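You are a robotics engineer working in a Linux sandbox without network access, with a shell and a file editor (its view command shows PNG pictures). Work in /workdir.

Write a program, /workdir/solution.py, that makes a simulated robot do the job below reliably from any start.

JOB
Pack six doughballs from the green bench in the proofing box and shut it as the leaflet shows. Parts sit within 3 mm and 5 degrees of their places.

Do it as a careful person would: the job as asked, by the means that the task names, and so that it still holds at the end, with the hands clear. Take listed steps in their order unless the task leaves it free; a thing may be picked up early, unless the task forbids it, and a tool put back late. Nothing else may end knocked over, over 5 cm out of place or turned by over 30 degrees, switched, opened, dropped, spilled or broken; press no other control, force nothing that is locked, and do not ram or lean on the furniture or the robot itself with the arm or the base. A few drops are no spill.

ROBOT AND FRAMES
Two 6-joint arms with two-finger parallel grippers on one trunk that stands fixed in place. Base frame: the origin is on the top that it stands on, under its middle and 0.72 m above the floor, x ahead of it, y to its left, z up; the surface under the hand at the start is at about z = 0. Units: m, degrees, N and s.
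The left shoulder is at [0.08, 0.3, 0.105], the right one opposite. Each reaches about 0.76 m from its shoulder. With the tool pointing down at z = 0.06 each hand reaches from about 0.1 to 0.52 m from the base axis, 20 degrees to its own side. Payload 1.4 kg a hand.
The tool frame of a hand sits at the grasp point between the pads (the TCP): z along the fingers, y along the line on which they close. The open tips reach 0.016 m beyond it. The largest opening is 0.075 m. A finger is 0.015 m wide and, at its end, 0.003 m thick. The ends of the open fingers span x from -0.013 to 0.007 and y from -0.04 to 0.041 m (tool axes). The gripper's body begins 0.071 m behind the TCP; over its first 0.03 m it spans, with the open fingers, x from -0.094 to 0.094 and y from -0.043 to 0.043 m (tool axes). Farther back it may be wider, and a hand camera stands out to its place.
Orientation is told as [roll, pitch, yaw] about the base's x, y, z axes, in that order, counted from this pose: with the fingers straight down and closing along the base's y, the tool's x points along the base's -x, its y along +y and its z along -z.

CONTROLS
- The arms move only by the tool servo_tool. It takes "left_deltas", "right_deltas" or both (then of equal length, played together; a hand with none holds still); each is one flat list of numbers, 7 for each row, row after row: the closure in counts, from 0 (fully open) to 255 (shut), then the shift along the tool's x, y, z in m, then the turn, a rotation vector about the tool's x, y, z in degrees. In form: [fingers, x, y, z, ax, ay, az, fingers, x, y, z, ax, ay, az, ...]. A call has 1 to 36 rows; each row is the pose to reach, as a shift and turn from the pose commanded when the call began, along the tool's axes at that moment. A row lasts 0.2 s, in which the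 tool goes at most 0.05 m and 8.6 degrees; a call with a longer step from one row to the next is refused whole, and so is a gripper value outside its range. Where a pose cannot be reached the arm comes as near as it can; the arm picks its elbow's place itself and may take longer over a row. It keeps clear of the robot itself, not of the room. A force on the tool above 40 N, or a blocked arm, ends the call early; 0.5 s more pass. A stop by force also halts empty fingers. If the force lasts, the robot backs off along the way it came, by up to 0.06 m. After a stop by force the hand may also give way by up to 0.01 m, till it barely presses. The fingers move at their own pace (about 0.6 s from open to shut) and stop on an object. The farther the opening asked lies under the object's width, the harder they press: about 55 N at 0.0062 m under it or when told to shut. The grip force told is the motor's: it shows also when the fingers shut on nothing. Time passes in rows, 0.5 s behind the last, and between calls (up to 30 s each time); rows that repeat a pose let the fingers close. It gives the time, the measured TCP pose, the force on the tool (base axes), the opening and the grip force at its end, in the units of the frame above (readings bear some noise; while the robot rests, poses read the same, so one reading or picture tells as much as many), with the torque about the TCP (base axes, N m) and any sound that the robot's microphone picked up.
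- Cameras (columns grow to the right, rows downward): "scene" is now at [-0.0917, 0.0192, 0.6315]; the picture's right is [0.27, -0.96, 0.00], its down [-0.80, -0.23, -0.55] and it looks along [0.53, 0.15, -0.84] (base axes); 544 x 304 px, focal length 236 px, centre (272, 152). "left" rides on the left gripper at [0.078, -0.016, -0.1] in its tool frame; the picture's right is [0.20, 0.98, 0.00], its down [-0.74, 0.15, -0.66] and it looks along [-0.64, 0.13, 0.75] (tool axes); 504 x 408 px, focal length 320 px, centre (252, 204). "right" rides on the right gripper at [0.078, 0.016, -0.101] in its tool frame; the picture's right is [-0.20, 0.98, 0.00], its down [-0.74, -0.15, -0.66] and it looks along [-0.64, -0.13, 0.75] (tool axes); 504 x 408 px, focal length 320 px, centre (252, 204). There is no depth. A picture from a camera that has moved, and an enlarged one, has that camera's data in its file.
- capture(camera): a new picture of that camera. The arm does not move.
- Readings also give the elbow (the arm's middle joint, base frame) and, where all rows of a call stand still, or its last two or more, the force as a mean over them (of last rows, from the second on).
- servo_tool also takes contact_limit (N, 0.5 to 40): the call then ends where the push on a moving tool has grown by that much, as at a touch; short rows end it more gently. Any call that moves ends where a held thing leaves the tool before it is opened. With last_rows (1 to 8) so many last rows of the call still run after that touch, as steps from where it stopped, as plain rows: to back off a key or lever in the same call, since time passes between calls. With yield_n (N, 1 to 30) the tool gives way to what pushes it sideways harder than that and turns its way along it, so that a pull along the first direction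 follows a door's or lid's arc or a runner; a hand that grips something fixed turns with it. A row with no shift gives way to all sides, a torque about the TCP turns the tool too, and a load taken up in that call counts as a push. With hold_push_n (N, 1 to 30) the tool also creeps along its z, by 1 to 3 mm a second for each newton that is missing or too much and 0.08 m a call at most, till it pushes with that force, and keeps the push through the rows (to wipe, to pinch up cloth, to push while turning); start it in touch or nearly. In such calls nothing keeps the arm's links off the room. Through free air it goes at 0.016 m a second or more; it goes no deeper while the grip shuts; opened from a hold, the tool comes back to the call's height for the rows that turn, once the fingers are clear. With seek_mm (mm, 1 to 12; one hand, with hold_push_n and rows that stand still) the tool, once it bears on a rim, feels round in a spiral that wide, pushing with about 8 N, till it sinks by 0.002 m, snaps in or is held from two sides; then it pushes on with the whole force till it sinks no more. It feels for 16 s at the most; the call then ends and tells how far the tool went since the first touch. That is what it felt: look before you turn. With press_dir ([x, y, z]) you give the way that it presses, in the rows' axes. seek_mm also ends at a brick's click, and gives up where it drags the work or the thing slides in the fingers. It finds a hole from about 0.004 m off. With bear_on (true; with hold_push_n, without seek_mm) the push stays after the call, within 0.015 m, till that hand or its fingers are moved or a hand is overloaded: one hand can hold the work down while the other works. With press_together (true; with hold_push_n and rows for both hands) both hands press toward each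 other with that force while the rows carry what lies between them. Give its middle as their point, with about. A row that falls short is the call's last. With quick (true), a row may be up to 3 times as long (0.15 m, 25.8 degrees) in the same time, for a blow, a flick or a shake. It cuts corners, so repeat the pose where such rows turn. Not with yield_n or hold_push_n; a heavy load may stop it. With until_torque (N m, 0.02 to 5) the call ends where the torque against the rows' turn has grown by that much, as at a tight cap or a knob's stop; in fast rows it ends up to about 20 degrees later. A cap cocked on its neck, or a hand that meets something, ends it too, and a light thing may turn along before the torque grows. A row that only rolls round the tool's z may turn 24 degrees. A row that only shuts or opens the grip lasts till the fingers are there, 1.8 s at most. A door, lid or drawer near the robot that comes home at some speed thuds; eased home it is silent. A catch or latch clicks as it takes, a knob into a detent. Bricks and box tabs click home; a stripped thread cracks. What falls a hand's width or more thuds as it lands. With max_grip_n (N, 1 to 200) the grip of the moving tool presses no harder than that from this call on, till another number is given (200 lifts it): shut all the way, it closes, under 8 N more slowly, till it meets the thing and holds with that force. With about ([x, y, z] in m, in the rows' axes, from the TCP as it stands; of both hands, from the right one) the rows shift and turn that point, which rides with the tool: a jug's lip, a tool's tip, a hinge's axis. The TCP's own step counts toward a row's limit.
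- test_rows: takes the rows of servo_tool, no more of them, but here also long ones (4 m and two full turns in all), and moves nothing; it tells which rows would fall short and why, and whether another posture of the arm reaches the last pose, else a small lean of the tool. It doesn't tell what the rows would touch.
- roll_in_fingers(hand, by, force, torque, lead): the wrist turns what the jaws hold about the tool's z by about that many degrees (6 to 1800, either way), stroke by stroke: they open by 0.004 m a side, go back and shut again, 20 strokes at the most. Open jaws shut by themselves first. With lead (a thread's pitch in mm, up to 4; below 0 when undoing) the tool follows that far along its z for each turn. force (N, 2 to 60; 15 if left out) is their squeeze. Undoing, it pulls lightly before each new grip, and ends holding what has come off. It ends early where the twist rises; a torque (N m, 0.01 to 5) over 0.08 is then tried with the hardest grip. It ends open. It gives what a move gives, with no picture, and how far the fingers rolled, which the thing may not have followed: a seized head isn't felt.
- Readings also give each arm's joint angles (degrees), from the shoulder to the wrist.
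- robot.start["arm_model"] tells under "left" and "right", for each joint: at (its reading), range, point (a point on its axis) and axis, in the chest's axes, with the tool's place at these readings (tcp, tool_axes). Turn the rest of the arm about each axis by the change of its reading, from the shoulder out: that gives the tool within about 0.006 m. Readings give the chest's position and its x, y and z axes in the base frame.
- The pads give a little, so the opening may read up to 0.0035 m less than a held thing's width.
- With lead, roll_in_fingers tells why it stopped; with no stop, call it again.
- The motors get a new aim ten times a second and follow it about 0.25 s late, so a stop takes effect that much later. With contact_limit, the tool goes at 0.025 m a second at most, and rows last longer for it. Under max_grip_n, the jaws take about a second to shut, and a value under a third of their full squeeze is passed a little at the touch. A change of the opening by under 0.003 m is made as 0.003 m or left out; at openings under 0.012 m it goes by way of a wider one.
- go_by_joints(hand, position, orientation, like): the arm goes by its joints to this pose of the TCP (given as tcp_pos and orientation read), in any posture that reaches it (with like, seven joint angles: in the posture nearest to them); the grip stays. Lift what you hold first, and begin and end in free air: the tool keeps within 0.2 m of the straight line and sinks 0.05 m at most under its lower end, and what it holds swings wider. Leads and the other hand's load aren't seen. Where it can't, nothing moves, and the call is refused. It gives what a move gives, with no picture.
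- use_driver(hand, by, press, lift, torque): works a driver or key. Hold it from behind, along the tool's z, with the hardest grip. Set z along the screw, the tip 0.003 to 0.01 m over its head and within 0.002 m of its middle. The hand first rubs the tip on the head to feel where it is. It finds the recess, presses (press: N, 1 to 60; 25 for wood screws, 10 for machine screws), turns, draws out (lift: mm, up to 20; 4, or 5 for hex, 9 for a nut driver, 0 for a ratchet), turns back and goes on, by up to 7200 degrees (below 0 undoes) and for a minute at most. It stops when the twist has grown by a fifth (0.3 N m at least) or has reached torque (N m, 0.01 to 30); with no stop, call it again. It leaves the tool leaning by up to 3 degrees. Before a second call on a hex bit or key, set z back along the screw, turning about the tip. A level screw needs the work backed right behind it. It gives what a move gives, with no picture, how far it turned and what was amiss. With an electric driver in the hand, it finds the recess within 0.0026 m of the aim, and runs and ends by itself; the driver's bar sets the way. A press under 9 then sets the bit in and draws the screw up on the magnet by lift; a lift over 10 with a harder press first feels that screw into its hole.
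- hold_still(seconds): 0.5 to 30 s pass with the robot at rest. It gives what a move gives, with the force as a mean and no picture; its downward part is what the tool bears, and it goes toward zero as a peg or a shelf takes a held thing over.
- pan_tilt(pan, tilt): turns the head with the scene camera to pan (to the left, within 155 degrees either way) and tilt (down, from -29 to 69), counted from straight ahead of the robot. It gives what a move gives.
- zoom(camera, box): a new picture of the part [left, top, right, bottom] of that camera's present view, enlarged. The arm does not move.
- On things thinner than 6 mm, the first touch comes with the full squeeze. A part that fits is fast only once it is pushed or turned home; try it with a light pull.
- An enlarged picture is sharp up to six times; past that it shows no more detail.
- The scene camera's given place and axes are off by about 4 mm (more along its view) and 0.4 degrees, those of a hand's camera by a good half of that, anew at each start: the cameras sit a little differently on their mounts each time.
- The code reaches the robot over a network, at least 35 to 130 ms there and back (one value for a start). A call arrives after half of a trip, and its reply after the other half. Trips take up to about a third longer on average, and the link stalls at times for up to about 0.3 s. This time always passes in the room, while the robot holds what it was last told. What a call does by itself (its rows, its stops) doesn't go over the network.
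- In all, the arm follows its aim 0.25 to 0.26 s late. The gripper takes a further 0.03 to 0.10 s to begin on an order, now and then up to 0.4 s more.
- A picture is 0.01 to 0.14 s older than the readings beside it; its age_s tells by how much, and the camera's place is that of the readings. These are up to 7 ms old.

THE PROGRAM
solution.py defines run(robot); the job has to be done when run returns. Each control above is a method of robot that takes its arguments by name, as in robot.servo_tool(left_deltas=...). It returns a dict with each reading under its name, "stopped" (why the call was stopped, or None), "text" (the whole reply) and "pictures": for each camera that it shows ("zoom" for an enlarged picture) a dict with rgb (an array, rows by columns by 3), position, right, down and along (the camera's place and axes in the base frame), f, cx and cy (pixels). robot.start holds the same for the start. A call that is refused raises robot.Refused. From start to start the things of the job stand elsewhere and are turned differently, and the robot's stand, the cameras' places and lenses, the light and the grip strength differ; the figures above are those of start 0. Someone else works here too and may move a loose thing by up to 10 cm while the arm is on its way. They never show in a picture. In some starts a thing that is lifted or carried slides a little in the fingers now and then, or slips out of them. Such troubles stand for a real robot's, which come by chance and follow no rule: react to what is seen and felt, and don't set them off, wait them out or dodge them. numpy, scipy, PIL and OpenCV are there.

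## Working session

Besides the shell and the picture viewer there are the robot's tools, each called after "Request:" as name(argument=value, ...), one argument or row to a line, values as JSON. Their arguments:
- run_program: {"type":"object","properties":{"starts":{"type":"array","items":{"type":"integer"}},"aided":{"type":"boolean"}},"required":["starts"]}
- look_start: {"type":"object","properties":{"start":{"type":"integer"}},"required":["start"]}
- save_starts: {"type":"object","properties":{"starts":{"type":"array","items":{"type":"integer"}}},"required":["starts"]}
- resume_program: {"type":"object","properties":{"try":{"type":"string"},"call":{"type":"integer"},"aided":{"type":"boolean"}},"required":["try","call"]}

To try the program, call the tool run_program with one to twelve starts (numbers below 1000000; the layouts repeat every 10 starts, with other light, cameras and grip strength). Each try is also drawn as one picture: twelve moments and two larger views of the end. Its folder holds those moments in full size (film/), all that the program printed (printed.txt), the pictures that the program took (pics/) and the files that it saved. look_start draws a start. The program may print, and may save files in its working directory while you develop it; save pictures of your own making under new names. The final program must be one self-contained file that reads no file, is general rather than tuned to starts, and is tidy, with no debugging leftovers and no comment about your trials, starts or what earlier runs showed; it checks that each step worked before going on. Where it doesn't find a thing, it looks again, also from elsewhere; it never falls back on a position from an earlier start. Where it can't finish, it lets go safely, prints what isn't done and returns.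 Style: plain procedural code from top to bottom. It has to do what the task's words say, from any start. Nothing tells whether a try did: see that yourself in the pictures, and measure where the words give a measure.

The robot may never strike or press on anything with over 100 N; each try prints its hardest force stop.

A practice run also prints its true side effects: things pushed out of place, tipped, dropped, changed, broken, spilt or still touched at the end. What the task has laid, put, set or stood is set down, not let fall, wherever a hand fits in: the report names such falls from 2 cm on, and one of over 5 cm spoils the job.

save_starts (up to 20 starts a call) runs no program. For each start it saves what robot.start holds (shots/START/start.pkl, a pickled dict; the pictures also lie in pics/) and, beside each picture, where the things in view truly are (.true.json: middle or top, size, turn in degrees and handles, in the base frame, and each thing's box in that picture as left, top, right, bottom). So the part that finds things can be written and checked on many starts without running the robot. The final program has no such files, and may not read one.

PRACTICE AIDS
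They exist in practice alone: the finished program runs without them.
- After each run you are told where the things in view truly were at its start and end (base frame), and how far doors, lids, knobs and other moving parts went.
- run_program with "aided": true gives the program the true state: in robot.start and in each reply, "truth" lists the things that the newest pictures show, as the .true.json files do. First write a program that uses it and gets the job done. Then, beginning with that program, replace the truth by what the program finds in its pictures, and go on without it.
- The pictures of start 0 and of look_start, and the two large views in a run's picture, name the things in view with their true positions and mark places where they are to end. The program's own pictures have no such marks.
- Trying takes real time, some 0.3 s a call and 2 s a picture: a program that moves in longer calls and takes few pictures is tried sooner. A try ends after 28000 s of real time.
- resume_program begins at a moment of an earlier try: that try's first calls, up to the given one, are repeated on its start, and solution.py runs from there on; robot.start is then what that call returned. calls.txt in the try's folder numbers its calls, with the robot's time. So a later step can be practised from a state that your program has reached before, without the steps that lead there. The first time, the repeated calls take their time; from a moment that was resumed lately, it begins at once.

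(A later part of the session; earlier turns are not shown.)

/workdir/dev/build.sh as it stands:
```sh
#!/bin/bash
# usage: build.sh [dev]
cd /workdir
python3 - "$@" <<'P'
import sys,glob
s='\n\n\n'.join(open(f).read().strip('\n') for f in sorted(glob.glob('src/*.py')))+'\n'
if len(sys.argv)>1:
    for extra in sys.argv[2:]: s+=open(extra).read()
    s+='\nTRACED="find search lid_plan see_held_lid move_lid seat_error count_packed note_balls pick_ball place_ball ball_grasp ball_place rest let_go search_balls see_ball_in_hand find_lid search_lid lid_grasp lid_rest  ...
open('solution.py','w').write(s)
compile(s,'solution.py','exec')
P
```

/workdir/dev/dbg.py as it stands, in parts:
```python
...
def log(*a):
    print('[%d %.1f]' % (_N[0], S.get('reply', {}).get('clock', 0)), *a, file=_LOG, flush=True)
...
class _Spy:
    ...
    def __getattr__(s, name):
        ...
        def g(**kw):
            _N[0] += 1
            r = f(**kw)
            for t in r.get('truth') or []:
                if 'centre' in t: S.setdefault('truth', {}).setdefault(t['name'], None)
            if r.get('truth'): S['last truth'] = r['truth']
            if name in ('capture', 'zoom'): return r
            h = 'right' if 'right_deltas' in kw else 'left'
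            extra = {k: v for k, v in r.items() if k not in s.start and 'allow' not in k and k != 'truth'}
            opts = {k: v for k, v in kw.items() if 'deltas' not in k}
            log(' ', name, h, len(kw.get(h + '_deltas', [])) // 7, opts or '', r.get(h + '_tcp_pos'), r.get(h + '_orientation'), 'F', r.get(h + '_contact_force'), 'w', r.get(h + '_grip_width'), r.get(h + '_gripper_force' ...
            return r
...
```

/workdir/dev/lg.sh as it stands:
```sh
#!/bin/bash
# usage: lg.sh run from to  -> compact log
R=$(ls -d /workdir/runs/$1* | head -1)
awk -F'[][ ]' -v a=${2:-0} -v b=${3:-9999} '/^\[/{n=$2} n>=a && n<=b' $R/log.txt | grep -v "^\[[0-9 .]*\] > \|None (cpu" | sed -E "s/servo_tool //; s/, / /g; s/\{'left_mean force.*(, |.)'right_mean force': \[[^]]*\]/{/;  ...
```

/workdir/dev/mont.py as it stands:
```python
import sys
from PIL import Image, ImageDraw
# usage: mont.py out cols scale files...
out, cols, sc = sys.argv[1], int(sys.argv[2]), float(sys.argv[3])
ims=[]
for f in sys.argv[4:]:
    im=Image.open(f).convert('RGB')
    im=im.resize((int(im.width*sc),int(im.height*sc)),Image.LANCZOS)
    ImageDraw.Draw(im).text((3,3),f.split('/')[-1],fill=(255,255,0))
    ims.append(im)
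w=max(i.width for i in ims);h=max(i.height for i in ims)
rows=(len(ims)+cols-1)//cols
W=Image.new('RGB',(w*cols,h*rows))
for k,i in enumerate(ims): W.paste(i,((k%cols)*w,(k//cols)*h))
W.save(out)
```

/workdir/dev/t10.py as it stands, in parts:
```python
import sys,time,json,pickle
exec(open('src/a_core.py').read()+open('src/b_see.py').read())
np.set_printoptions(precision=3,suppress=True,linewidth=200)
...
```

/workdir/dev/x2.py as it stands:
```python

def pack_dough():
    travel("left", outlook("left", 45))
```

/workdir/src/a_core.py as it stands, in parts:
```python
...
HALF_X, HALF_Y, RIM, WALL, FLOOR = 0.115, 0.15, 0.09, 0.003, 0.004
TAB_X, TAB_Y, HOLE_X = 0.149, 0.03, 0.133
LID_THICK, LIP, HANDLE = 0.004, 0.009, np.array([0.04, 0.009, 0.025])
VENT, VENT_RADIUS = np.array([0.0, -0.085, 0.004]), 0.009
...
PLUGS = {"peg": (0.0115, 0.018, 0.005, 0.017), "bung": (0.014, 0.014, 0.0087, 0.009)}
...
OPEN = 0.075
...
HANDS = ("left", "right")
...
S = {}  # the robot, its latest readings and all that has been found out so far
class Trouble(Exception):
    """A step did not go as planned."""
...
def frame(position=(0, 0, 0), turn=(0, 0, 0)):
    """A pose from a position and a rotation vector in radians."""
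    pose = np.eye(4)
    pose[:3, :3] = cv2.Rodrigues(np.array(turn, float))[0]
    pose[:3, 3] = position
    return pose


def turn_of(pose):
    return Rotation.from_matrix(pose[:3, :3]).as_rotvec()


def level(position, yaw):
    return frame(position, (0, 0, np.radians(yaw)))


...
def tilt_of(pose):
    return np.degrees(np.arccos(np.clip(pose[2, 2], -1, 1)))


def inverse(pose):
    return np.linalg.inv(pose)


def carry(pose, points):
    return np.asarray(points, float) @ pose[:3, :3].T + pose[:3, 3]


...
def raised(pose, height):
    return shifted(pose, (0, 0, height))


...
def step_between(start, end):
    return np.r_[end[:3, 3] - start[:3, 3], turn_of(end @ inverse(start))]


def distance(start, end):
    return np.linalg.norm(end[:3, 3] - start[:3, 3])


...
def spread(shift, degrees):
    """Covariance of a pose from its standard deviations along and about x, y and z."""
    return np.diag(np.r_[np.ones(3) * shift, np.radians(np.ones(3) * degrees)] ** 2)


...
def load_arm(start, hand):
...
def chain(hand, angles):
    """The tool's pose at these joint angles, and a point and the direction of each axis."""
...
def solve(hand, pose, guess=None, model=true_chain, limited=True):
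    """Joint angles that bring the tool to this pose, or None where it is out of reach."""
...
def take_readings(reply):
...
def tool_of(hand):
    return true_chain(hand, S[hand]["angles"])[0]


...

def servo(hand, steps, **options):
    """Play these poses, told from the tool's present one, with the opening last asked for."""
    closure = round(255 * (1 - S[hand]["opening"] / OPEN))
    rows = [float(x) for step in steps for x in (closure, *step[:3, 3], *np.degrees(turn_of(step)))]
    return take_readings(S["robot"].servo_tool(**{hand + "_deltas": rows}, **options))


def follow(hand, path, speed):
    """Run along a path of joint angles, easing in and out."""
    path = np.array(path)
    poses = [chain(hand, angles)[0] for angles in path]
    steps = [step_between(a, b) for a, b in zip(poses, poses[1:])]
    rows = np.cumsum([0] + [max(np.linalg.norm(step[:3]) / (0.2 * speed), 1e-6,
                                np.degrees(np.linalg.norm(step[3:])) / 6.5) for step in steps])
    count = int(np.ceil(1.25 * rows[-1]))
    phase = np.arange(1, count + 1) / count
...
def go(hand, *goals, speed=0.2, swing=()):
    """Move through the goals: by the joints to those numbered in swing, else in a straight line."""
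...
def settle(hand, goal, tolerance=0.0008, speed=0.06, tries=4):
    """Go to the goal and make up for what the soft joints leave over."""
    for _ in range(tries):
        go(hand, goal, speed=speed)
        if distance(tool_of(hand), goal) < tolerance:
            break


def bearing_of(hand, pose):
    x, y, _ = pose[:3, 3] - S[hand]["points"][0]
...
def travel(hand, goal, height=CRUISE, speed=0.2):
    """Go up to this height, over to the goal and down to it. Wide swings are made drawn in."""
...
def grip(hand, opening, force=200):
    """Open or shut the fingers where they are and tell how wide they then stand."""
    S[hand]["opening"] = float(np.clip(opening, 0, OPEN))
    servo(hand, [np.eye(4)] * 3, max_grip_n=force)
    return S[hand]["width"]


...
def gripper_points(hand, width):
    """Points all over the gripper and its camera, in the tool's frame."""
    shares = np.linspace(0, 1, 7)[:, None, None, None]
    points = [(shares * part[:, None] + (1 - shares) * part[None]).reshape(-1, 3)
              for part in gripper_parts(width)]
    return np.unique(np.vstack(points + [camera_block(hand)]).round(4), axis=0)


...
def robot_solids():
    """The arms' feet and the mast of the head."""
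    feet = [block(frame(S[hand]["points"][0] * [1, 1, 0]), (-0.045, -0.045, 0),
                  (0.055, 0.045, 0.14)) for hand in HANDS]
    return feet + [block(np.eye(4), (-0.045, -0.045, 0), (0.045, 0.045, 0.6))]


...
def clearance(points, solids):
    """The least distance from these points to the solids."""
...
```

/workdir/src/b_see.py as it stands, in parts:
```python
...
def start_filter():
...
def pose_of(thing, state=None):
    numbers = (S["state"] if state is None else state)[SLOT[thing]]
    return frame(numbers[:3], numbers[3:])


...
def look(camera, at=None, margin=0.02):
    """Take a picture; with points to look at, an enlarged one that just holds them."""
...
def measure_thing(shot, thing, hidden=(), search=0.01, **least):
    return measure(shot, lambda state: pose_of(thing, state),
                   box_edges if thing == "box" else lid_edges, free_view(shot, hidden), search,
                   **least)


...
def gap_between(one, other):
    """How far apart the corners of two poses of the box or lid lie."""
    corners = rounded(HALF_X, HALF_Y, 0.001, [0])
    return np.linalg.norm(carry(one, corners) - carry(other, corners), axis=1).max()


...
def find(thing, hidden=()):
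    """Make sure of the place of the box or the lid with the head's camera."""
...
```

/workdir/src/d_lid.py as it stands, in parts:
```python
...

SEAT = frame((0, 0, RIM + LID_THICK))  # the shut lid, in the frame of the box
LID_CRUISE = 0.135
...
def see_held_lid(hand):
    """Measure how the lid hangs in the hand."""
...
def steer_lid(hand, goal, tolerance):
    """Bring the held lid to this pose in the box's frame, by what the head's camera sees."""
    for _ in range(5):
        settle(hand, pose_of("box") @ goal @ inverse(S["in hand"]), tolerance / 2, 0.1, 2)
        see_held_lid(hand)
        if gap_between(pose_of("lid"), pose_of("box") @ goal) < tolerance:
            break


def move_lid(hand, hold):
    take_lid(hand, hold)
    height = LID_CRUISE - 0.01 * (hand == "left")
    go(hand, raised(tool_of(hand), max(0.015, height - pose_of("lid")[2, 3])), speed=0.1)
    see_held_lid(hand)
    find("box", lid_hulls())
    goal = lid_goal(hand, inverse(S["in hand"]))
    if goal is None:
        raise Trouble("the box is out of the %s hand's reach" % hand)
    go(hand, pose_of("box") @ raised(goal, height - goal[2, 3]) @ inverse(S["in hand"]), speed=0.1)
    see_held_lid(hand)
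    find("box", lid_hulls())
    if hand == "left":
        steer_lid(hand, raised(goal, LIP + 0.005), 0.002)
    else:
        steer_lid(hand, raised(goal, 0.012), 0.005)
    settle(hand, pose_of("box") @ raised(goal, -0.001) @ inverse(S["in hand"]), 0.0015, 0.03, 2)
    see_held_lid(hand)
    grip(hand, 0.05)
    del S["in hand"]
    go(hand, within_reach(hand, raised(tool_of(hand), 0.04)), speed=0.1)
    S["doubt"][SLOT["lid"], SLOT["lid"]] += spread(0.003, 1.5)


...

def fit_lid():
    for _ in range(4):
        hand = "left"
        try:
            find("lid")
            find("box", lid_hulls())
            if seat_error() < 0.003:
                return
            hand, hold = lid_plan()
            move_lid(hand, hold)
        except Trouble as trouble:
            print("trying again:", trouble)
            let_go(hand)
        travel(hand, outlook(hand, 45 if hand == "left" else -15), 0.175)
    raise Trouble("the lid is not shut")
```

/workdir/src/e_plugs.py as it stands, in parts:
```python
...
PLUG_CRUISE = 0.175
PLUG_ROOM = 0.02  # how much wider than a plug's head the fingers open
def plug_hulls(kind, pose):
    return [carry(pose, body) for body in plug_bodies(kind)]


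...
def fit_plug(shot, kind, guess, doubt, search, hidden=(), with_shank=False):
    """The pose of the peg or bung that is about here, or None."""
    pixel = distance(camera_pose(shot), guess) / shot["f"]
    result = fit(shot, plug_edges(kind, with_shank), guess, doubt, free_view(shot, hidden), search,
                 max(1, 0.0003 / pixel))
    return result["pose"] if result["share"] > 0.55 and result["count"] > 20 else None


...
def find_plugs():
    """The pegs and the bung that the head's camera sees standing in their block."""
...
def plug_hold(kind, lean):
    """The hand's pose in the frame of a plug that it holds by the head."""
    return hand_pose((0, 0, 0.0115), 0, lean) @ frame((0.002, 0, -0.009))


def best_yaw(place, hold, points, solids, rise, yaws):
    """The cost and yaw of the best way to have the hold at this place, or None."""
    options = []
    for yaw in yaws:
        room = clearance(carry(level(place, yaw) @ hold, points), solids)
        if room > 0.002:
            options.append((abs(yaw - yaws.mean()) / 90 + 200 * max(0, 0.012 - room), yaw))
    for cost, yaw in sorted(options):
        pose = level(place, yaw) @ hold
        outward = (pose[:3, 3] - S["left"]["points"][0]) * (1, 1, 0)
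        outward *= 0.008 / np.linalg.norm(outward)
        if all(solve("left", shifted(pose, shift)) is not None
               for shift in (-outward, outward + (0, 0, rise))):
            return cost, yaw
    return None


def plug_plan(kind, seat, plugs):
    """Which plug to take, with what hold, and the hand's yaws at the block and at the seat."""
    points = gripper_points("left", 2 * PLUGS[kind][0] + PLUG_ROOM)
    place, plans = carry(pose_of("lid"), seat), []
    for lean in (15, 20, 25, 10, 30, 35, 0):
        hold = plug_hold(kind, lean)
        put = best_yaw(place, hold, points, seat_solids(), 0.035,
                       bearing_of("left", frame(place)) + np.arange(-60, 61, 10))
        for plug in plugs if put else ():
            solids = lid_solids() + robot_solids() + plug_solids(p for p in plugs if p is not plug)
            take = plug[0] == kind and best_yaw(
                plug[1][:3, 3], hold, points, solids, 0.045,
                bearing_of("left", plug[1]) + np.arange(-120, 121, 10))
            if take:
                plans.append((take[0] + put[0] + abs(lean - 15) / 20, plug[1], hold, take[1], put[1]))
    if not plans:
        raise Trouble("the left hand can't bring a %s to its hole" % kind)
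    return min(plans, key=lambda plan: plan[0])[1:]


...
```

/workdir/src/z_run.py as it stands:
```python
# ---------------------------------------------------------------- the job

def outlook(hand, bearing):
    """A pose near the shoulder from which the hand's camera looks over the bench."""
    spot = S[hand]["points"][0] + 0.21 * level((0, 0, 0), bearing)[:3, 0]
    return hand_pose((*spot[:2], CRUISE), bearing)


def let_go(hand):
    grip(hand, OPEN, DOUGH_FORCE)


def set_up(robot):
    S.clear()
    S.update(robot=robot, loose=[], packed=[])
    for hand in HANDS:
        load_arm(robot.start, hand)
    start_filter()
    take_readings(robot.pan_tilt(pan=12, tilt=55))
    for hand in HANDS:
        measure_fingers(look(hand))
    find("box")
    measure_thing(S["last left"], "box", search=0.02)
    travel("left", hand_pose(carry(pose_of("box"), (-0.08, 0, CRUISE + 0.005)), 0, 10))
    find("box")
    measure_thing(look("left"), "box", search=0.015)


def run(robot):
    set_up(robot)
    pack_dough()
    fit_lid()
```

```bash
cd /workdir && sed -i 's/for lean in (15, 20, 25, 10, 30, 35, 0):/for lean in (15, 20, 25, 10, 30, 35, 40, 0):/' src/e_plugs.py && cat >> src/e_plugs.py <<'E'


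def pick_plug(kind, plug, hold, yaw):
    """Draw a plug out of its block, with a last look from just above it."""
    S["left"]["opening"] = 2 * PLUGS[kind][0] + PLUG_ROOM
    travel("left", raised(level(plug[:3, 3], yaw) @ hold, 0.045), PLUG_CRUISE)
    for rise, doubt in ((0.028, 0.008), (0, 0.002)):
        shot = look("left", raised(plug, 0.009)[None, :3, 3], 0.02 + 2 * doubt)
        plug = fit_plug(shot, kind, plug, spread([doubt, doubt, 0.002], 0.7), 1.5 * doubt)
        if plug is None:
            raise Trouble("a %s is not where it was" % kind)
        plug = frame(plug[:3, 3])
        settle("left", raised(level(plug[:3, 3], yaw) @ hold, rise), 0.0012)
    if abs(grip("left", 0) - 2 * PLUGS[kind][0]) > 0.005:
        raise Trouble("the fingers missed the %s" % kind)
    S["in hand"] = inverse(tool_of("left")) @ level(plug[:3, 3], yaw)
    go("left", raised(tool_of("left"), 0.03), speed=0.05)


def see_held_plug(kind, shot):
    """Measure how the plug sits in the hand."""
    tool = tool_of("left")
    plug = None if S["left"]["width"] < 0.008 else fit_plug(
        shot, kind, tool @ S["in hand"], spread(0.002, 3), 0.004, with_shank=True)
    if plug is None:
        raise Trouble("the %s does not show between the fingers" % kind)
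    S["in hand"] = inverse(tool) @ plug


def over_seat(seat, yaw, height):
    """The hand's pose that has the held plug upright at this height over its seat."""
    place = carry(pose_of("lid"), seat + (0, 0, height))
    turned = level(place, yaw) @ inverse(S["in hand"])
    return turned


def aim_plug(kind, seat, yaw):
    """Bring the plug's tip just over its hole, looking at both with the hand's camera."""
    length = PLUGS[kind][3]
    travel("left", over_seat(seat, yaw, length + 0.02), PLUG_CRUISE)
    find("lid", plug_hulls(kind, tool_of("left") @ S["in hand"]))
    for height in (0.012, 0.005, 0.005):
        plug = tool_of("left") @ S["in hand"]
        shot = look("left", [carry(plug, (0, 0, 0.018)), carry(pose_of("lid"), seat)], 0.035)
        see_held_plug(kind, shot)
        hidden = plug_hulls(kind, tool_of("left") @ S["in hand"])
        measure_thing(shot, "lid", hidden, 0.005, count=25)
        log("aim", carry(inverse(pose_of("lid")), (tool_of("left") @ S["in hand"])[:3, 3]) - seat, S["in hand"][:3, 3], tilt_of(tool_of("left") @ S["in hand"]))
        settle("left", over_seat(seat, yaw, length + height), 0.001, tries=3)


def press_plug(kind, seat):
    log("before", carry(inverse(pose_of("lid")), (tool_of("left") @ S["in hand"])[:3, 3]) - seat)
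    down = -tool_of("left")[2, :3]
    reply = servo("left", [np.eye(4)] * 10, hold_push_n=25, seek_mm=4, press_dir=[float(x) for x in down])
    log(reply["text"])
    log("after", carry(inverse(pose_of("lid")), (tool_of("left") @ S["in hand"])[:3, 3]) - seat)
    look("left", carry(pose_of("lid"), [seat]), 0.04)
    grip("left", 2 * PLUGS[kind][0] + PLUG_ROOM)
    del S["in hand"]
    go("left", raised(tool_of("left"), 0.035), speed=0.08)
    shot = look("left", carry(pose_of("lid"), [seat]), 0.04)
    measure_thing(shot, "lid", plug_hulls(kind, pose_of("lid") @ frame(seat)), 0.005, count=25)
    plug = fit_plug(shot, kind, pose_of("lid") @ frame(seat), spread([0.0005, 0.0005, 0.005], 1), 0.006)
    log("seen", None if plug is None else carry(inverse(pose_of("lid")), plug[:3, 3]) - seat)


def fit_plugs():
    S["fitted"] = []
    for kind, seat in (("peg", (HOLE_X, 0, 0)), ("peg", (-HOLE_X, 0, 0)), ("bung", VENT)):
        seat = np.array(seat)
        plug, hold, take, put = plug_plan(kind, seat, find_plugs())
        pick_plug(kind, plug, hold, take)
        aim_plug(kind, seat, put)
        press_plug(kind, seat)
        S["fitted"].append((kind, seat))
        travel("left", outlook("left", 45), PLUG_CRUISE)
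E
sed -i 's/^    fit_lid()$/    fit_lid()\n    fit_plugs()/' src/z_run.py
python3 - <<'E'
p='/workdir/src/d_lid.py'; s=open(p).read()
s=s.replace("SEAT = frame((0, 0, RIM + LID_THICK))","SEAT = frame((0, 0, RIM + LID_THICK + 0.0007))")
s=s.replace('''        settle(hand, pose_of("box") @ goal @ inverse(S["in hand"]), tolerance / 2, 0.1, 2)
        see_held_lid(hand)
        if gap_between(pose_of("lid"), pose_of("box") @ goal) < tolerance:
''','''        settle(hand, pose_of("box") @ goal @ inverse(S["in hand"]), tolerance / 2, 0.1, 1)
        see_held_lid(hand)
        miss = step_between(pose_of("lid"), pose_of("box") @ goal) * (1, 1, 0.3, 0.05, 0.05, 0.15)
        if np.linalg.norm(miss) < tolerance:
''')
s=s.replace("steer_lid(hand, raised(goal, 0.012), 0.005)","steer_lid(hand, raised(goal, 0.012), 0.008)")
open(p,'w').write(s)
E
dev/build.sh dev dev/x2.py
```

```text
(no output)
```

Request:
run_program(
  starts=[0],
)

```text
start 0: the program ran to its end; ended at 75 s after 83 calls; force stops 0; side effects: none; picture: runs/013_start0/film.png
truly, at the start (base frame, m): doughball middle [0.209, 0.512, 0.028]; proofing box top [0.41, 0.16, 0.004], turned -93.0 degrees; doughball middle [0.307, 0.624, 0.028]; doughball middle [0.307, 0.398, 0.028]; doughball middle [0.209, 0.624, 0.028]; doughball middle [0.209, 0.399, 0.028]; proofing box middle [0.41, 0.16, 0.045], turned -93.0 degrees; proofing box lid middle [0.355, -0.183, 0.019], turned -87.0 degrees; vent bung middle [0.129, 0.093, 0.029], turned 161.0 degrees; locking peg middle [0.173, 0.215, 0.027], turned 161.0 degrees; locking peg middle [0.151, 0.154, 0.027], turned 161.0 degrees; red towel middle [0.299, -0.548, 0.022], its own corners [[0.256, -0.653, 0.026], [0.387, -0.613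, 0.003], [0.309, -0.586, 0.06], [0.2, -0.44, 0.003]], 19% lying open; proofing leaflet middle [0.564, 0.54, 0.133], turned -90.0 degrees; peg block middle [0.151, 0.154, 0.013], turned 161.0 degrees
truly, at the end (base frame, m): doughball middle [0.307, 0.624, 0.028]; doughball middle [0.307, 0.51, 0.027]; proofing box middle [0.41, 0.16, 0.045], turned -93.0 degrees; proofing box lid middle [0.41, 0.161, 0.101], turned -93.0 degrees; vent bung middle [0.129, 0.093, 0.029], turned 161.0 degrees; locking peg middle [0.151, 0.154, 0.027], turned 161.0 degrees; peg block middle [0.151, 0.154, 0.013], turned 161.0 degrees; red towel middle [0.299, -0.548, 0.022], its own corners [[0.256, -0.653, 0.026], [0.387, -0.613, 0.003], [0.309, -0.586, 0.06], [0.2, -0.44, 0.003]], 19% lying open
Traceback (most recent call last):
  File "solution.py", line 1473, in run
    _run(_Spy(robot))
    ~~~~^^^^^^^^^^^^^
  File "solution.py", line 1395, in run
    fit_plugs()
    ~~~~~~~~~^^
  File "solution.py", line 1356, in fit_plugs
    pick_plug(kind, plug, hold, take)
    ~~~~~~~~~^^^^^^^^^^^^^^^^^^^^^^^^
  File "solution.py", line 1457, in g
    r = f(*a, **k)
  File "solution.py", line 1298, in pick_plug
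    raise Trouble("the fingers missed the %s" % kind)
<run_path>.Trouble: the fingers missed the peg
```

```bash
cd /workdir && N=$(grep -m1 "> find_plugs" runs/013*/log.txt | tr -d '[' | cut -d' ' -f1); W=200 dev/lg.sh 013 $N | grep -v "^left_\|^right_\|^chest\|^head" | head -60
```

```text
[70 62.8] fit scene f641 box (.4091 .1616 -.0003 yaw -2.7 tilt .0) n 106 share .99 step [ .2 -.1 -.2 -. -. -. ]
[70 62.8] < seat_error .001400823827164618 
[72 62.8] fit scene f1429 edges (.1504 .1559 .0257 yaw .0 tilt .2) n 69 share .99 step [ 2.6 -.8 -.3 .1 -.1 . ]
[73 62.8] fit scene f1409 edges (.1718 .2173 .0257 yaw .0 tilt .2) n 69 share .99 step [ 1. .8 -.3 .1 -.1 . ]
[74 62.8] fit scene f1413 edges (.1287 .0945 .0255 yaw -.0 tilt .1) n 61 share .87 step [-.5 .1 -.5 .1 -.1 -. ]
[74 62.8] < find_plugs [[peg (.1504 .1559 .0257 yaw .0 tilt .2)] [peg (.1718 .2173 .0257 yaw .0 tilt .2)] [bung (.1287 .0945 .0255 yaw -.0 tilt .1)]] 
[74 62.8] < plug_plan [(.1504 .1559 .0257 yaw .0 tilt .2) (-.0062 .0000 .0183 yaw 180.0 tilt 150.0) -37.94063381362707 -16.67714568120778] 
[75 62.8] left 22 [.1525 .1693 .0826] [.6 -26.0 -38.6] F [.4 -.6 1.8] w .0428 .1 
[76 69.3] fit left f932 edges (.1516 .1534 .0261 yaw -.0 tilt .2) n 70 share 1.00 step [ 1.3 -2.5 .3 . .3 -. ]
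[77 69.3] left 2 [.156 .1679 .0652] [.9 -26.2 -38.8] F [-.2 -1.2 1.5] w .0428 .1 
[78 70.5] fit left f1292 edges (.1520 .1535 .0262 yaw -.1 tilt .3) n 70 share 1.00 step [ .4 .1 .1 .1 .3 -.1]
[79 70.5] left 3 [.1566 .1677 .0639] [1.0 -26.2 -38.8] F [-.7 -.8 1.3] w .0428 .1 {'left hand out of reach approached as far as the arm can': "row 1 (row 1: the arm would meet the robot's body; short 
[80 71.4] left 3 [.1566 .1677 .0639] [1.0 -26.2 -38.8] F [-1.1 -.4 1.2] w .0428 .0 {'left hand out of reach approached as far as the arm can': "row 1 (row 1: the arm would meet the robot's body; short
[81 72.2] left 3 [.1566 .1677 .0638] [1.0 -26.2 -38.8] F [-1.1 -.4 .8] w .0428 .0 {'left hand out of reach approached as far as the arm can': "row 1 (row 1: the arm would meet the robot's body; short 
[82 73.0] left 3 [.1566 .1678 .0638] [1.0 -26.2 -38.8] F [-.3 -.2 1.1] w .0428 .0 {'left hand out of reach approached as far as the arm can': "row 1 (row 1: the arm would meet the robot's body; short 
[83 73.8] left 3 {'max_grip_n': 200} [.1571 .1681 .0639] [1.2 -26.3 -38.9] F [-1.0 .2 -.7] w .0 40.8 {}
[83 75.5] < pick_plug RAISED Trouble('the fingers missed the peg')
[83 75.5] Traceback (most recent call last):
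 File "solution.py" line 1473 in run
 _run(_Spy(robot))
 ~~~~^^^^^^^^^^^^^
 File "solution.py" line 1395 in run
 fit_plugs()
 ~~~~~~~~~^^
 File "solution.py" line 1356 in fit_plugs
 pick_plug(kind plug hold take)
 ~~~~~~~~~^^^^^^^^^^^^^^^^^^^^^^^^
 File "solution.py" line 1457 in g
 r = f(*a **k)
 File "solution.py" line 1298 in pick_plug
 raise Trouble("the fingers missed the %s" % kind)
<run_path>.Trouble: the fingers missed the peg
```

```bash
cd /workdir && grep -m1 "out of reach" runs/013*/log.txt | cut -c100-700; cat > dev/x3.py <<'E'

def run(robot):
    S.clear(); S.update(robot=robot)
    for hand in HANDS: load_arm(robot.start, hand)
    start_filter(); take_readings(robot.start)
    travel('left', outlook('left', 45))
    f=open('x.txt','w')
    here=chain('left',S['left']['angles'])[0]
    def test(pose):
        steps=[inverse(here)@p for p in (raised(pose,.1),raised(pose,.04),pose)]
        rows=[float(x) for st in steps for x in (100,*st[:3,3],*np.degrees(turn_of(st)))]
        return robot._r.test_rows(left_deltas=rows)
    first=True
    pts=gripper_points('left',.043)
    for place in ((.151,.154,.026),(.173,.215,.026),(.129,.093,.026)):
      for lean in (15,30):
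        out=[]
        for yaw in range(-130,61,15):
            pose=level(place,yaw)@plug_hold('peg',lean)
            t=time.time() if 0 else 0
            r=test(pose)
            if first or (yaw==-40 and lean==30 and place[0]==.151): print({k:v for k,v in r.items() if k not in robot.start or k=='text'},file=f); first=False
            tx=r['text']
            out.append('%d:%s%s%d'%(yaw,'B' if 'body' in tx or 'itself' in tx else 'x' if 'short' in tx else '.', 'k' if solve('left',pose) is not None else '-', 1000*clearance(carry(pose,pts),robot_solids())))
        print(place,lean,*out,file=f)
E
dev/build.sh dev dev/x3.py
```

```text
3.7, -5.1, -1.5] w 0.0497 0.0  {'left_mean force': [-0.01, -0.19, 0.15], 'right_mean force': [-0.26, -0.39, -0.49], 'right hand out of reach, approached as far as the arm can': "row 1 (row 1: the arm can't take that pose from this posture; short by 0.0 m and 3.0 degrees)"}
```

Request:
run_program(
  starts=[0],
  aided=true,
)

```text
start 0: the program ran to its end; ended at 10 s after 79 calls; force stops 0; side effects: none; picture: runs/014_start0/film.png
truly, at the start (base frame, m): doughball middle [0.209, 0.512, 0.028]; proofing box top [0.41, 0.16, 0.004], turned -93.0 degrees; doughball middle [0.307, 0.624, 0.028]; doughball middle [0.307, 0.398, 0.028]; doughball middle [0.209, 0.624, 0.028]; doughball middle [0.209, 0.399, 0.028]; proofing box middle [0.41, 0.16, 0.045], turned -93.0 degrees; proofing box lid middle [0.355, -0.183, 0.019], turned -87.0 degrees; vent bung middle [0.129, 0.093, 0.029], turned 161.0 degrees; locking peg middle [0.173, 0.215, 0.027], turned 161.0 degrees; locking peg middle [0.151, 0.154, 0.027], turned 161.0 degrees; red towel middle [0.299, -0.548, 0.022], its own corners [[0.256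, -0.653, 0.026], [0.387, -0.613, 0.003], [0.309, -0.586, 0.06], [0.2, -0.44, 0.003]], 19% lying open; proofing leaflet middle [0.564, 0.54, 0.133], turned -90.0 degrees; peg block middle [0.151, 0.154, 0.013], turned 161.0 degrees
truly, at the end (base frame, m): doughball middle [0.209, 0.512, 0.028]; proofing box top [0.41, 0.16, 0.004], turned -93.0 degrees; doughball middle [0.307, 0.398, 0.028]; doughball middle [0.307, 0.51, 0.027]; doughball middle [0.209, 0.399, 0.028]; proofing box middle [0.41, 0.16, 0.045], turned -93.0 degrees; proofing box lid middle [0.355, -0.183, 0.019], turned -87.0 degrees; vent bung middle [0.129, 0.093, 0.029], turned 161.0 degrees; locking peg middle [0.173, 0.215, 0.027], turned 161.0 degrees; locking peg middle [0.151, 0.154, 0.027], turned 161.0 degrees; red towel middle [0.299, -0.548, 0.022], its own corners [[0.256, -0.653, 0.026], [0.387, -0.613, 0.003], [0.309, -0.586, 0.06], [0.2, -0.44, 0.003]], 19% lying open; peg block middle [0.151, 0.154, 0.013], turned 161.0 degrees; proofing leaflet middle [0.564, 0.54, 0.133], turned -90.0 degrees; fire grate middle [0.243, 0.852, 0.018], turned 0.0 degrees
```

```bash
cd /workdir && cut -c1-900 runs/014*/x.txt
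```

```text
{'text': 'every row is in reach', 'every row is in reach': ''}
(0.151, 0.154, 0.026) 15 -130:.k43 -115:.k44 -100:.k18 -85:Bk-5 -70:Bk-15 -55:Bk0 -40:.k22 -25:.k43 -10:.k43 5:.k52 20:.k37 35:.k23 50:xk30
{'text': "left hand would fall short: row 3 (row 3: the arm would meet the robot's body; short by 0.004 m and 0.0 degrees; no clear posture reaches the last pose from here; it does with the tool turned by [10.0, 11.0, 0.0] degrees about the base axes)", 'left hand would fall short': "row 3 (row 3: the arm would meet the robot's body; short by 0.004 m and 0.0 degrees; no clear posture reaches the last pose from here; it does with the tool turned by [10.0, 11.0, 0.0] degrees about the base axes)"}
(0.151, 0.154, 0.026) 30 -130:xk40 -115:.k27 -100:.k21 -85:Bk-12 -70:Bk-29 -55:Bk-15 -40:Bk10 -25:.k28 -10:.k39 5:.k52 20:.k30 35:xk4 50:x-15
(0.173, 0.215, 0.026) 15 -130:xk19 -115:.k18 -100:.k12 -85:.k6 -70:Bk-14 -55:Bk-29 -40:Bk-29 -25:Bk-11 -10:.k16 5:.k14 20:.k6 35:.k14 50:.k18
(0.173, 0.215, 0.026) 30 -130:x-18 -115:xk18 -100:Bk12 -85:Bk1 -70:Bk-20 -55:Bk-43 -40:Bk-42 -25:Bk-18 -10:.k3 5:.k-5 20:Bk6 35:xk14 50:xk18
(0.129, 0.093, 0.026) 15 -130:.k20 -115:.k10 -100:.k21 -85:.k34 -70:.k43 -55:.k45 -40:.k39 -25:.k32 -10:.k30 5:.k1 20:.k-21 35:.k-16 50:x-5
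(0.129, 0.093, 0.026) 30 -130:.k47 -115:.k36 -100:.k18 -85:Bk15 -70:.k27 -55:.k44 -40:.k39 -25:.k27 -10:.k16 5:.k0 20:xk-29 35:x--32 50:x--6
```

```bash
cd /workdir && python3 - <<'E'
p='src/a_core.py'; s=open(p).read()
old=s[s.index('def servo('):s.index('def follow(')]
new='''def as_rows(hand, steps):
    closure = round(255 * (1 - S[hand]["opening"] / OPEN))
    return {hand + "_deltas": [float(x) for step in steps
                               for x in (closure, *step[:3, 3], *np.degrees(turn_of(step)))]}


def servo(hand, steps, **options):
    """Play these poses, told from the tool's present one, with the opening last asked for."""
    return take_readings(S["robot"].servo_tool(**as_rows(hand, steps), **options))


def can_come_down(hand, pose):
    """Ask the robot whether the hand can come down to this pose without meeting its body."""
    here = chain(hand, S[hand]["angles"])[0]
    read = chain(hand, solve(hand, pose))[0]
    steps = [inverse(here) @ raised(read, rise) for rise in (0.08, 0.03, -0.005)]
    text = S["robot"].test_rows(**as_rows(hand, steps))["text"]
    return "row 2" not in text and "row 3" not in text


'''
s=s.replace(old,new)
s=s.replace('''        if distance(tool_of(hand), goal) < tolerance:
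            break
''','''        if distance(tool_of(hand), goal) < tolerance:
            return
    if distance(tool_of(hand), goal) > tolerance + 0.005:
        raise Trouble("the %s hand does not get to where it should" % hand)
''')
s=s.replace('''(-0.045, -0.045, 0),
                  (0.055, 0.045, 0.14))''','''(-0.055, -0.055, 0),
                  (0.055, 0.055, 0.15))''')
open(p,'w').write(s)
p='src/e_plugs.py'; s=open(p).read()
s=s.replace('''               for shift in (-outward, outward + (0, 0, rise))):''','''               for shift in (0 * outward, outward + (0, 0, rise))) and can_come_down("left", pose):''')
s=s.replace('''        hold = plug_hold(kind, lean)
        put =''','''        if plans and min(plan[0] for plan in plans) < abs(lean - 15) / 20 + 0.2:
            break
        hold = plug_hold(kind, lean)
        put =''').replace("(15, 20, 25, 10, 30, 35, 40, 0)","(15, 20, 10, 25, 30, 0, 35, 40)")
open(p,'w').write(s)
p='dev/dbg.py'; s=open(p).read()
s=s.replace("if name in ('capture', 'zoom'): return r","if name in ('capture', 'zoom'): return r\n            if name == 'test_rows':\n                if 'every' not in r['text']: log('  test', r['text'][:200])\n                return r")
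open(p,'w').write(s)
E
dev/build.sh dev dev/x2.py
```

```text
(no output)
```

Request:
run_program(
  starts=[0],
)

```text
start 0: the program ran to its end; ended at 162 s after 154 calls; force stops 0; side effects: none; picture: runs/015_start0/film.png
truly, at the start (base frame, m): doughball middle [0.209, 0.512, 0.028]; proofing box top [0.41, 0.16, 0.004], turned -93.0 degrees; doughball middle [0.307, 0.624, 0.028]; doughball middle [0.307, 0.398, 0.028]; doughball middle [0.209, 0.624, 0.028]; doughball middle [0.209, 0.399, 0.028]; proofing box middle [0.41, 0.16, 0.045], turned -93.0 degrees; proofing box lid middle [0.355, -0.183, 0.019], turned -87.0 degrees; vent bung middle [0.129, 0.093, 0.029], turned 161.0 degrees; locking peg middle [0.173, 0.215, 0.027], turned 161.0 degrees; locking peg middle [0.151, 0.154, 0.027], turned 161.0 degrees; red towel middle [0.299, -0.548, 0.022], its own corners [[0.256, -0.653, 0.026], [0.387, -0.613, 0.003], [0.309, -0.586, 0.06], [0.2, -0.44, 0.003]], 19% lying open; proofing leaflet middle [0.564, 0.54, 0.133], turned -90.0 degrees; peg block middle [0.151, 0.154, 0.013], turned 161.0 degrees
truly, at the end (base frame, m): doughball middle [0.209, 0.512, 0.028]; doughball middle [0.307, 0.398, 0.028]; doughball middle [0.307, 0.51, 0.027]; doughball middle [0.209, 0.399, 0.028]; proofing box middle [0.41, 0.16, 0.045], turned -93.0 degrees; proofing box lid middle [0.41, 0.16, 0.101], turned -93.0 degrees; vent bung middle [0.406, 0.076, 0.102], turned -159.0 degrees; locking peg middle [0.277, 0.167, 0.095], turned 126.0 degrees; locking peg middle [0.543, 0.154, 0.095], turned 172.0 degrees; red towel middle [0.299, -0.548, 0.022], its own corners [[0.256, -0.653, 0.026], [0.387, -0.613, 0.003],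 [0.309, -0.586, 0.06], [0.2, -0.44, 0.003]], 19% lying open; peg block middle [0.152, 0.155, 0.013], turned 161.0 degrees; proofing leaflet middle [0.564, 0.54, 0.133], turned -90.0 degrees; fire grate middle [0.243, 0.852, 0.018], turned 0.0 degrees
```

```bash
cd /workdir && N=$(grep -m1 "< find_plugs" runs/015*/log.txt | tr -d '[' | cut -d' ' -f1); W=330 dev/lg.sh 015 $((N+1)) | grep -v "^left_\|^right_\|^chest\|^head" | head -48
```

```text
[71 60.5] test left hand would fall short: row 1 (row 1: joint 4 at its end (1 is at the shoulder); short by .087 m and 66.0 degrees; another posture of the arm reaches the last pose)
[72 60.5] < plug_plan [(.1504 .1557 .0258 yaw -.0 tilt .2) (-.0062 .0000 .0183 yaw 180.0 tilt 150.0) -27.962913954036004 -16.580980904150284] 
[73 60.5] left 20 [.155 .1695 .0844] [1.5 -26.0 -28.9] F [-.2 -1.7 2.3] w .0428 .1 
[74 66.9] fit left f932 edges (.1514 .1542 .0258 yaw -.1 tilt .2) n 70 share 1.00 step [ 1. -1.4 . -. .3 -.1]
[75 66.9] left 2 [.155 .1676 .065] [1.6 -26.6 -29.4] F [.5 -1.1 .6] w .0428 .1 
[76 68.1] fit left f1311 edges (.1508 .1536 .0263 yaw -.1 tilt .2) n 70 share 1.00 step [-.6 -.7 .5 .1 .2 -.1]
[77 68.1] left 3 [.1554 .1664 .0382] [1.8 -26.8 -29.5] F [.5 .9 3.2] w .0427 .0 
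[78 69.4] left 3 {'max_grip_n': 200} [.1563 .1652 .038] [1.8 -26.9 -29.5] F [-.3 1.1 3.1] w .0212 55.2 {}
[79 70.8] left 4 [.1559 .1667 .0666] [2.0 -26.6 -29.6] F [.5 .6 -.9] w .0212 55.2 
[80 72.2] left 17 [.5393 .1628 .1407] [-.6 -26.5 -16.6] F [-.3 .1 -.9] w .0211 55.5 
[81 76.3] fit scene f706 lid (.4087 .1629 .0944 yaw -2.7 tilt .0) n 352 share .99 step [-. -. . -. . -.]
[82 76.3] fit left f508 edges (.5405 .1578 .1310 yaw -15.9 tilt .7) n 56 share 1.00 step [ . -.7 -.1 -.4 -.9 .2]
[82 76.3] fit left f508 lid (.4096 .1613 .0952 yaw -2.7 tilt .4) n 78 share .88 step [ .9 -1.5 .8 -.1 -.3 -. ]
[82 76.3] aim [-.0017 .0026 .035 ] [.005 .0006 .0186] .5378751035771336
[83 76.3] left 1 [.5412 .1606 .1385] [-.5 -26.6 -17.4] F [1.1 -.7 2.7] w .0211 54.9 
[84 77.4] left 1 [.5415 .159 .1349] [-.8 -25.8 -17.4] F [.4 -.1 1.1] w .0211 55.2 
[85 78.3] left 1 [.5408 .161 .1325] [-.9 -25.5 -17.3] F [-3.9 .9 -2.2] w .0211 55.0 
[86 79.2] fit left f541 edges (.5419 .1565 .1216 yaw -16.1 tilt .2) n 56 share 1.00 step [ .4 -.4 .4 -.1 -.3 .6]
[86 79.2] fit left f541 lid (.4092 .1620 .0945 yaw -2.7 tilt .2) n 68 share .82 step [ .1 -.4 -. . -.1 -. ]
[86 79.2] aim [-. .0008 .0267] [.0044 .0003 .0185] .24379825477892786
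[87 79.2] left 1 [.5403 .16 .1282] [-.7 -25.6 -17.7] F [6.2 -1.3 1.3] w .0211 55.1 
[88 80.2] fit left f555 edges (.5415 .1561 .1162 yaw -16.0 tilt .2) n 57 share 1.00 step [ .2 .2 -.8 -. .1 .4]
[88 80.2] fit left f555 lid (.4088 .1616 .0944 yaw -2.8 tilt .2) n 67 share .85 step [-.3 -.7 -.2 . -.1 -.1]
[88 80.2] aim [-.0001 .0008 .0215] [.0047 .0006 .0193] .27601222109195356
[89 80.2] left 1 [.5407 .1601 .1281] [-.9 -25.8 -18.3] F [4.3 -.3 .2] w .0211 54.8 
[90 81.3] left 1 [.5407 .1588 .1281] [-.8 -25.8 -18.4] F [2.0 -.2 .4] w .0211 54.4 
[90 82.1] before [ .0004 -.0004 .0214]
[91 82.1] left 10 {'hold_push_n': 25 'seek_mm': 4 'press_dir': [.4860254435273335 .0006989344432137741 .8739443802294874]} [.5426 .1585 .1039] [-.3 -28.3 -18.7] F [.4 -.2 2.4] w .0211 55.0 stopped in row 10 (left hand): it sank and bears again or is held from two sides { 'the left tool went since the first touch': [-.0004 .0004 
[91 87.6] clock: 87.6
left joints allow a turn about the tool's z of: [120.0 -120.0]
the left tool went since the first touch: [-.0004 .0004 -.001]
heard: snap
stopped in row 10 (left hand): it sank and bears again or is held from two sides
[91 87.6] after [ .0021 -.0005 -.0023]
[93 87.6] left 3 {'max_grip_n': 200} [.5437 .159 .1041] [-.2 -28.4 -18.6] F [-4.1 .4 .0] w .0431 .1 {}
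[94 89.1] left 3 [.5427 .1595 .1374] [-.3 -28.1 -18.6] F [-5.1 .7 -1.6] w .0431 .0 
[95 90.3] fit left f806 lid (.4089 .1620 .0941 yaw -2.7 tilt .1) n 48 share 1.00 step [-.2 -.4 -.4 .1 .1 -. ]
[95 90.3] fit left f806 edges (.5425 .1563 .0946 yaw -2.8 tilt .8) n 70 share 1.00 step [ .5 .3 -.1 -. .9 -.1]
[95 90.3] seen [ .0005 .0003 -.0001]
[96 90.3] left 24 [.2151 .4352 .1441] [-.8 3.9 44.4] F [-.3 -.3 -.7] w .0431 .1 
[98 96.0] fit scene f1413 edges (.1724 .2168 .0256 yaw .0 tilt .2) n 70 share 1.00 step [ 1.6 -2. -.4 .1 -.1 . ]
[99 96.0] fit scene f1413 edges (.1295 .0939 .0255 yaw .0 tilt .1) n 59 share .84 step [ .3 -.5 -.5 .1 -.1 . ]
[99 96.0] < find_plugs [[peg (.1724 .2168 .0256 yaw .0 tilt .2)] [bung (.1295 .0939 .0255 yaw .0 tilt .1)]] 
[101 96.0] < plug_plan [(.1724 .2168 .0256 yaw .0 tilt .2) (-.0043 .0000 .0197 yaw 180.0 tilt 165.0) 3.460459584224658 -31.291669817065316] 
[102 96.0] left 13 [.1733 .2226 .0866] [1.5 -11.5 2.7] F [-.3 -1.3 1.4] w .0431 .1 
[103 100.0] fit left f971 edges (.1711 .2176 .0265 yaw -.1 tilt .1) n 69 share .99 step [-1.3 .8 .9 -. .1 -.1]
[104 100.0] left 2 [.1704 .2217 .0692] [1.6 -11.3 2.5] F [.6 -.7 1.2] w .0431 .0 
[105 101.2] left 1 [.1708 .2222 .0698] [2.0 -11.6 2.8] F [-.1 -.2 -1.0] w .0431 .1 
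```

```bash
cd /workdir && W=330 dev/lg.sh 015 96 | grep -E "aim|before|after|seen|heard|^stopped|since the first touch:|max_grip|edges"  | cut -c1-160 | grep -v "fit scene"; grep -m1 "hold_push" runs/015*/log.txt | cut -c280-700; R=runs/015_start0; ls $R/ov | tail -26 | tr '\n' ' '; python3 dev/mont.py pics/a.png 4 0.7 $(ls $R/ov/*left* | tail -21 | sed -n '2p;5,7p;9p;12,14p;16p;19,21p')
```

```text
[103 100.0] fit left f971 edges (.1711 .2176 .0265 yaw -.1 tilt .1) n 69 share .99 step [-1.3 .8 .9 -. .1 -.1]
[106 102.0] fit left f1345 edges (.1710 .2175 .0266 yaw -.1 tilt .1) n 69 share .99 step [-.1 -.1 .1 -. .1 -.1]
[109 104.1] left 3 {'max_grip_n': 200} [.1711 .2221 .0419] [1.8 -11.6 2.3] F [-.4 -.1 -.2] w .0213 55.5 {}
[113 109.8] fit left f569 edges (.2768 .1695 .1321 yaw -31.2 tilt .3) n 45 share 1.00 step [ 2.1 -.8 -.4 -.1 -.2 -. ]
[113 109.8] aim [.0005 .0005 .0369] [-.0012 .0008 .021 ] .5200962891021793
[115 111.0] fit left f585 edges (.2768 .1682 .1236 yaw -31.3 tilt .1) n 45 share 1.00 step [ .1 -.2 -.2 .2 -.1 .1]
[115 111.0] aim [ .0006 -.0007 .0291] [-.0013 .0007 .0212] .357586873808524
[117 112.0] fit left f608 edges (.2764 .1683 .1165 yaw -31.2 tilt .8) n 45 share 1.00 step [-.3 . .2 .2 .6 -.1]
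[117 112.0] aim [ .0001 -.0003 .0218] [-.0011 .0006 .021 ] .7015407931154393
[119 113.8] before [-.0002 .0003 .0228]
the left tool went since the first touch: [.0003 -.0002 -.0009]
heard: snap
stopped in row 10 (left hand): it sank and bears again or is held from two sides
[120 120.1] after [ .002 -.0026 -.0019]
[122 120.1] left 3 {'max_grip_n': 200} [.2752 .1728 .1083] [-1.9 -13.5 -32.0] F [-1.6 .3 1.8] w .0432 .1 {}
[124 122.8] fit left f853 edges (.2764 .1675 .0940 yaw -2.7 tilt .4) n 58 share .83 step [ . -1.2 -.5 .4 .1 .1]
[124 122.8] seen [ .0001 -.0012 -.0005]
[132 134.5] fit left f983 edges (.1308 .0896 .0261 yaw .0 tilt .4) n 68 share .97 step [ 1.1 -4.5 .6 .3 .2 . ]
[134 135.8] fit left f1345 edges (.1303 .0896 .0268 yaw .0 tilt .3) n 68 share .97 step [-.5 . .7 .3 .1 . ]
[136 137.2] left 3 {'max_grip_n': 200} [.1393 .1054 .0425] [-1.4 -11.0 -71.7] F [-.7 2.4 .4] w .0263 55.1 {}
[140 144.0] fit left f571 edges (.4056 .0791 .1317 yaw -32.3 tilt 1.6) n 41 share 1.00 step [ 1.4 . -.8 -.6 -.8 .1]
[140 144.0] aim [-.0002 .0018 .0322] [.0008 .001 .0206] 1.3624733338396702
[144 147.1] fit left f598 edges (.4056 .0769 .1217 yaw -32.9 tilt .3) n 41 share 1.00 step [-.1 .1 .3 .3 .4 . ]
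[144 147.1] aim [.0008 .0003 .0229] [.0009 .001 .0203] .35887797916405273
[147 149.0] fit left f630 edges (.4048 .0774 .1128 yaw -33.0 tilt .4) n 41 share 1.00 step [ . .1 .8 .2 .2 -.1]
[147 149.0] aim [-.0005 .0002 .0138] [.0007 .0011 .0195] .49607802606429924
[148 150.0] before [ .0005 -.0003 .0141]
the left tool went since the first touch: [-.0003 .0002 -.0058]
heard: snap
stopped in row 10 (left hand): it sank and bears again or is held from two sides
[149 153.9] after [ .0022 -.0001 -.0007]
[151 153.9] left 3 {'max_grip_n': 200} [.4064 .0836 .1107] [-.7 -13.7 -33.7] F [-.7 .4 -.3] w .0482 .1 {}
[153 156.7] fit left f848 edges (.4057 .0773 .0992 yaw -2.7 tilt .2) n 70 share 1.00 step [ .5 -.1 .5 -.1 .2 .1]
[153 156.7] seen [ .0005 -. .0005]
r is held from two sides; the commanded pose is now the measured one {'left_mean force': [0.8, 0.06, 6.5], 'right_mean force': [-0.23, 0.03, 0.06], 'the left tool went since the first touch': [-0.0004, 0.0004, -0.001], 'heard': 'snap', 'stopped in row 10 (left hand)': 'it sank and bears again, or is held from two sides; the commanded pose is now the measured one'}
082_left.jpg 086_left.jpg 088_left.jpg 092_left.jpg 095_left.jpg 097_scene.jpg 098_scene.jpg 099_scene.jpg 103_left.jpg 106_left.jpg 112_scene.jpg 113_left.jpg 115_left.jpg 117_left.jpg 121_left.jpg 124_left.jpg 126_scene.jpg 127_scene.jpg 132_left.jpg 134_left.jpg 139_scene.jpg 140_left.jpg 144_left.jpg 147_left.jpg 150_left.jpg 153_left.jpg 
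```

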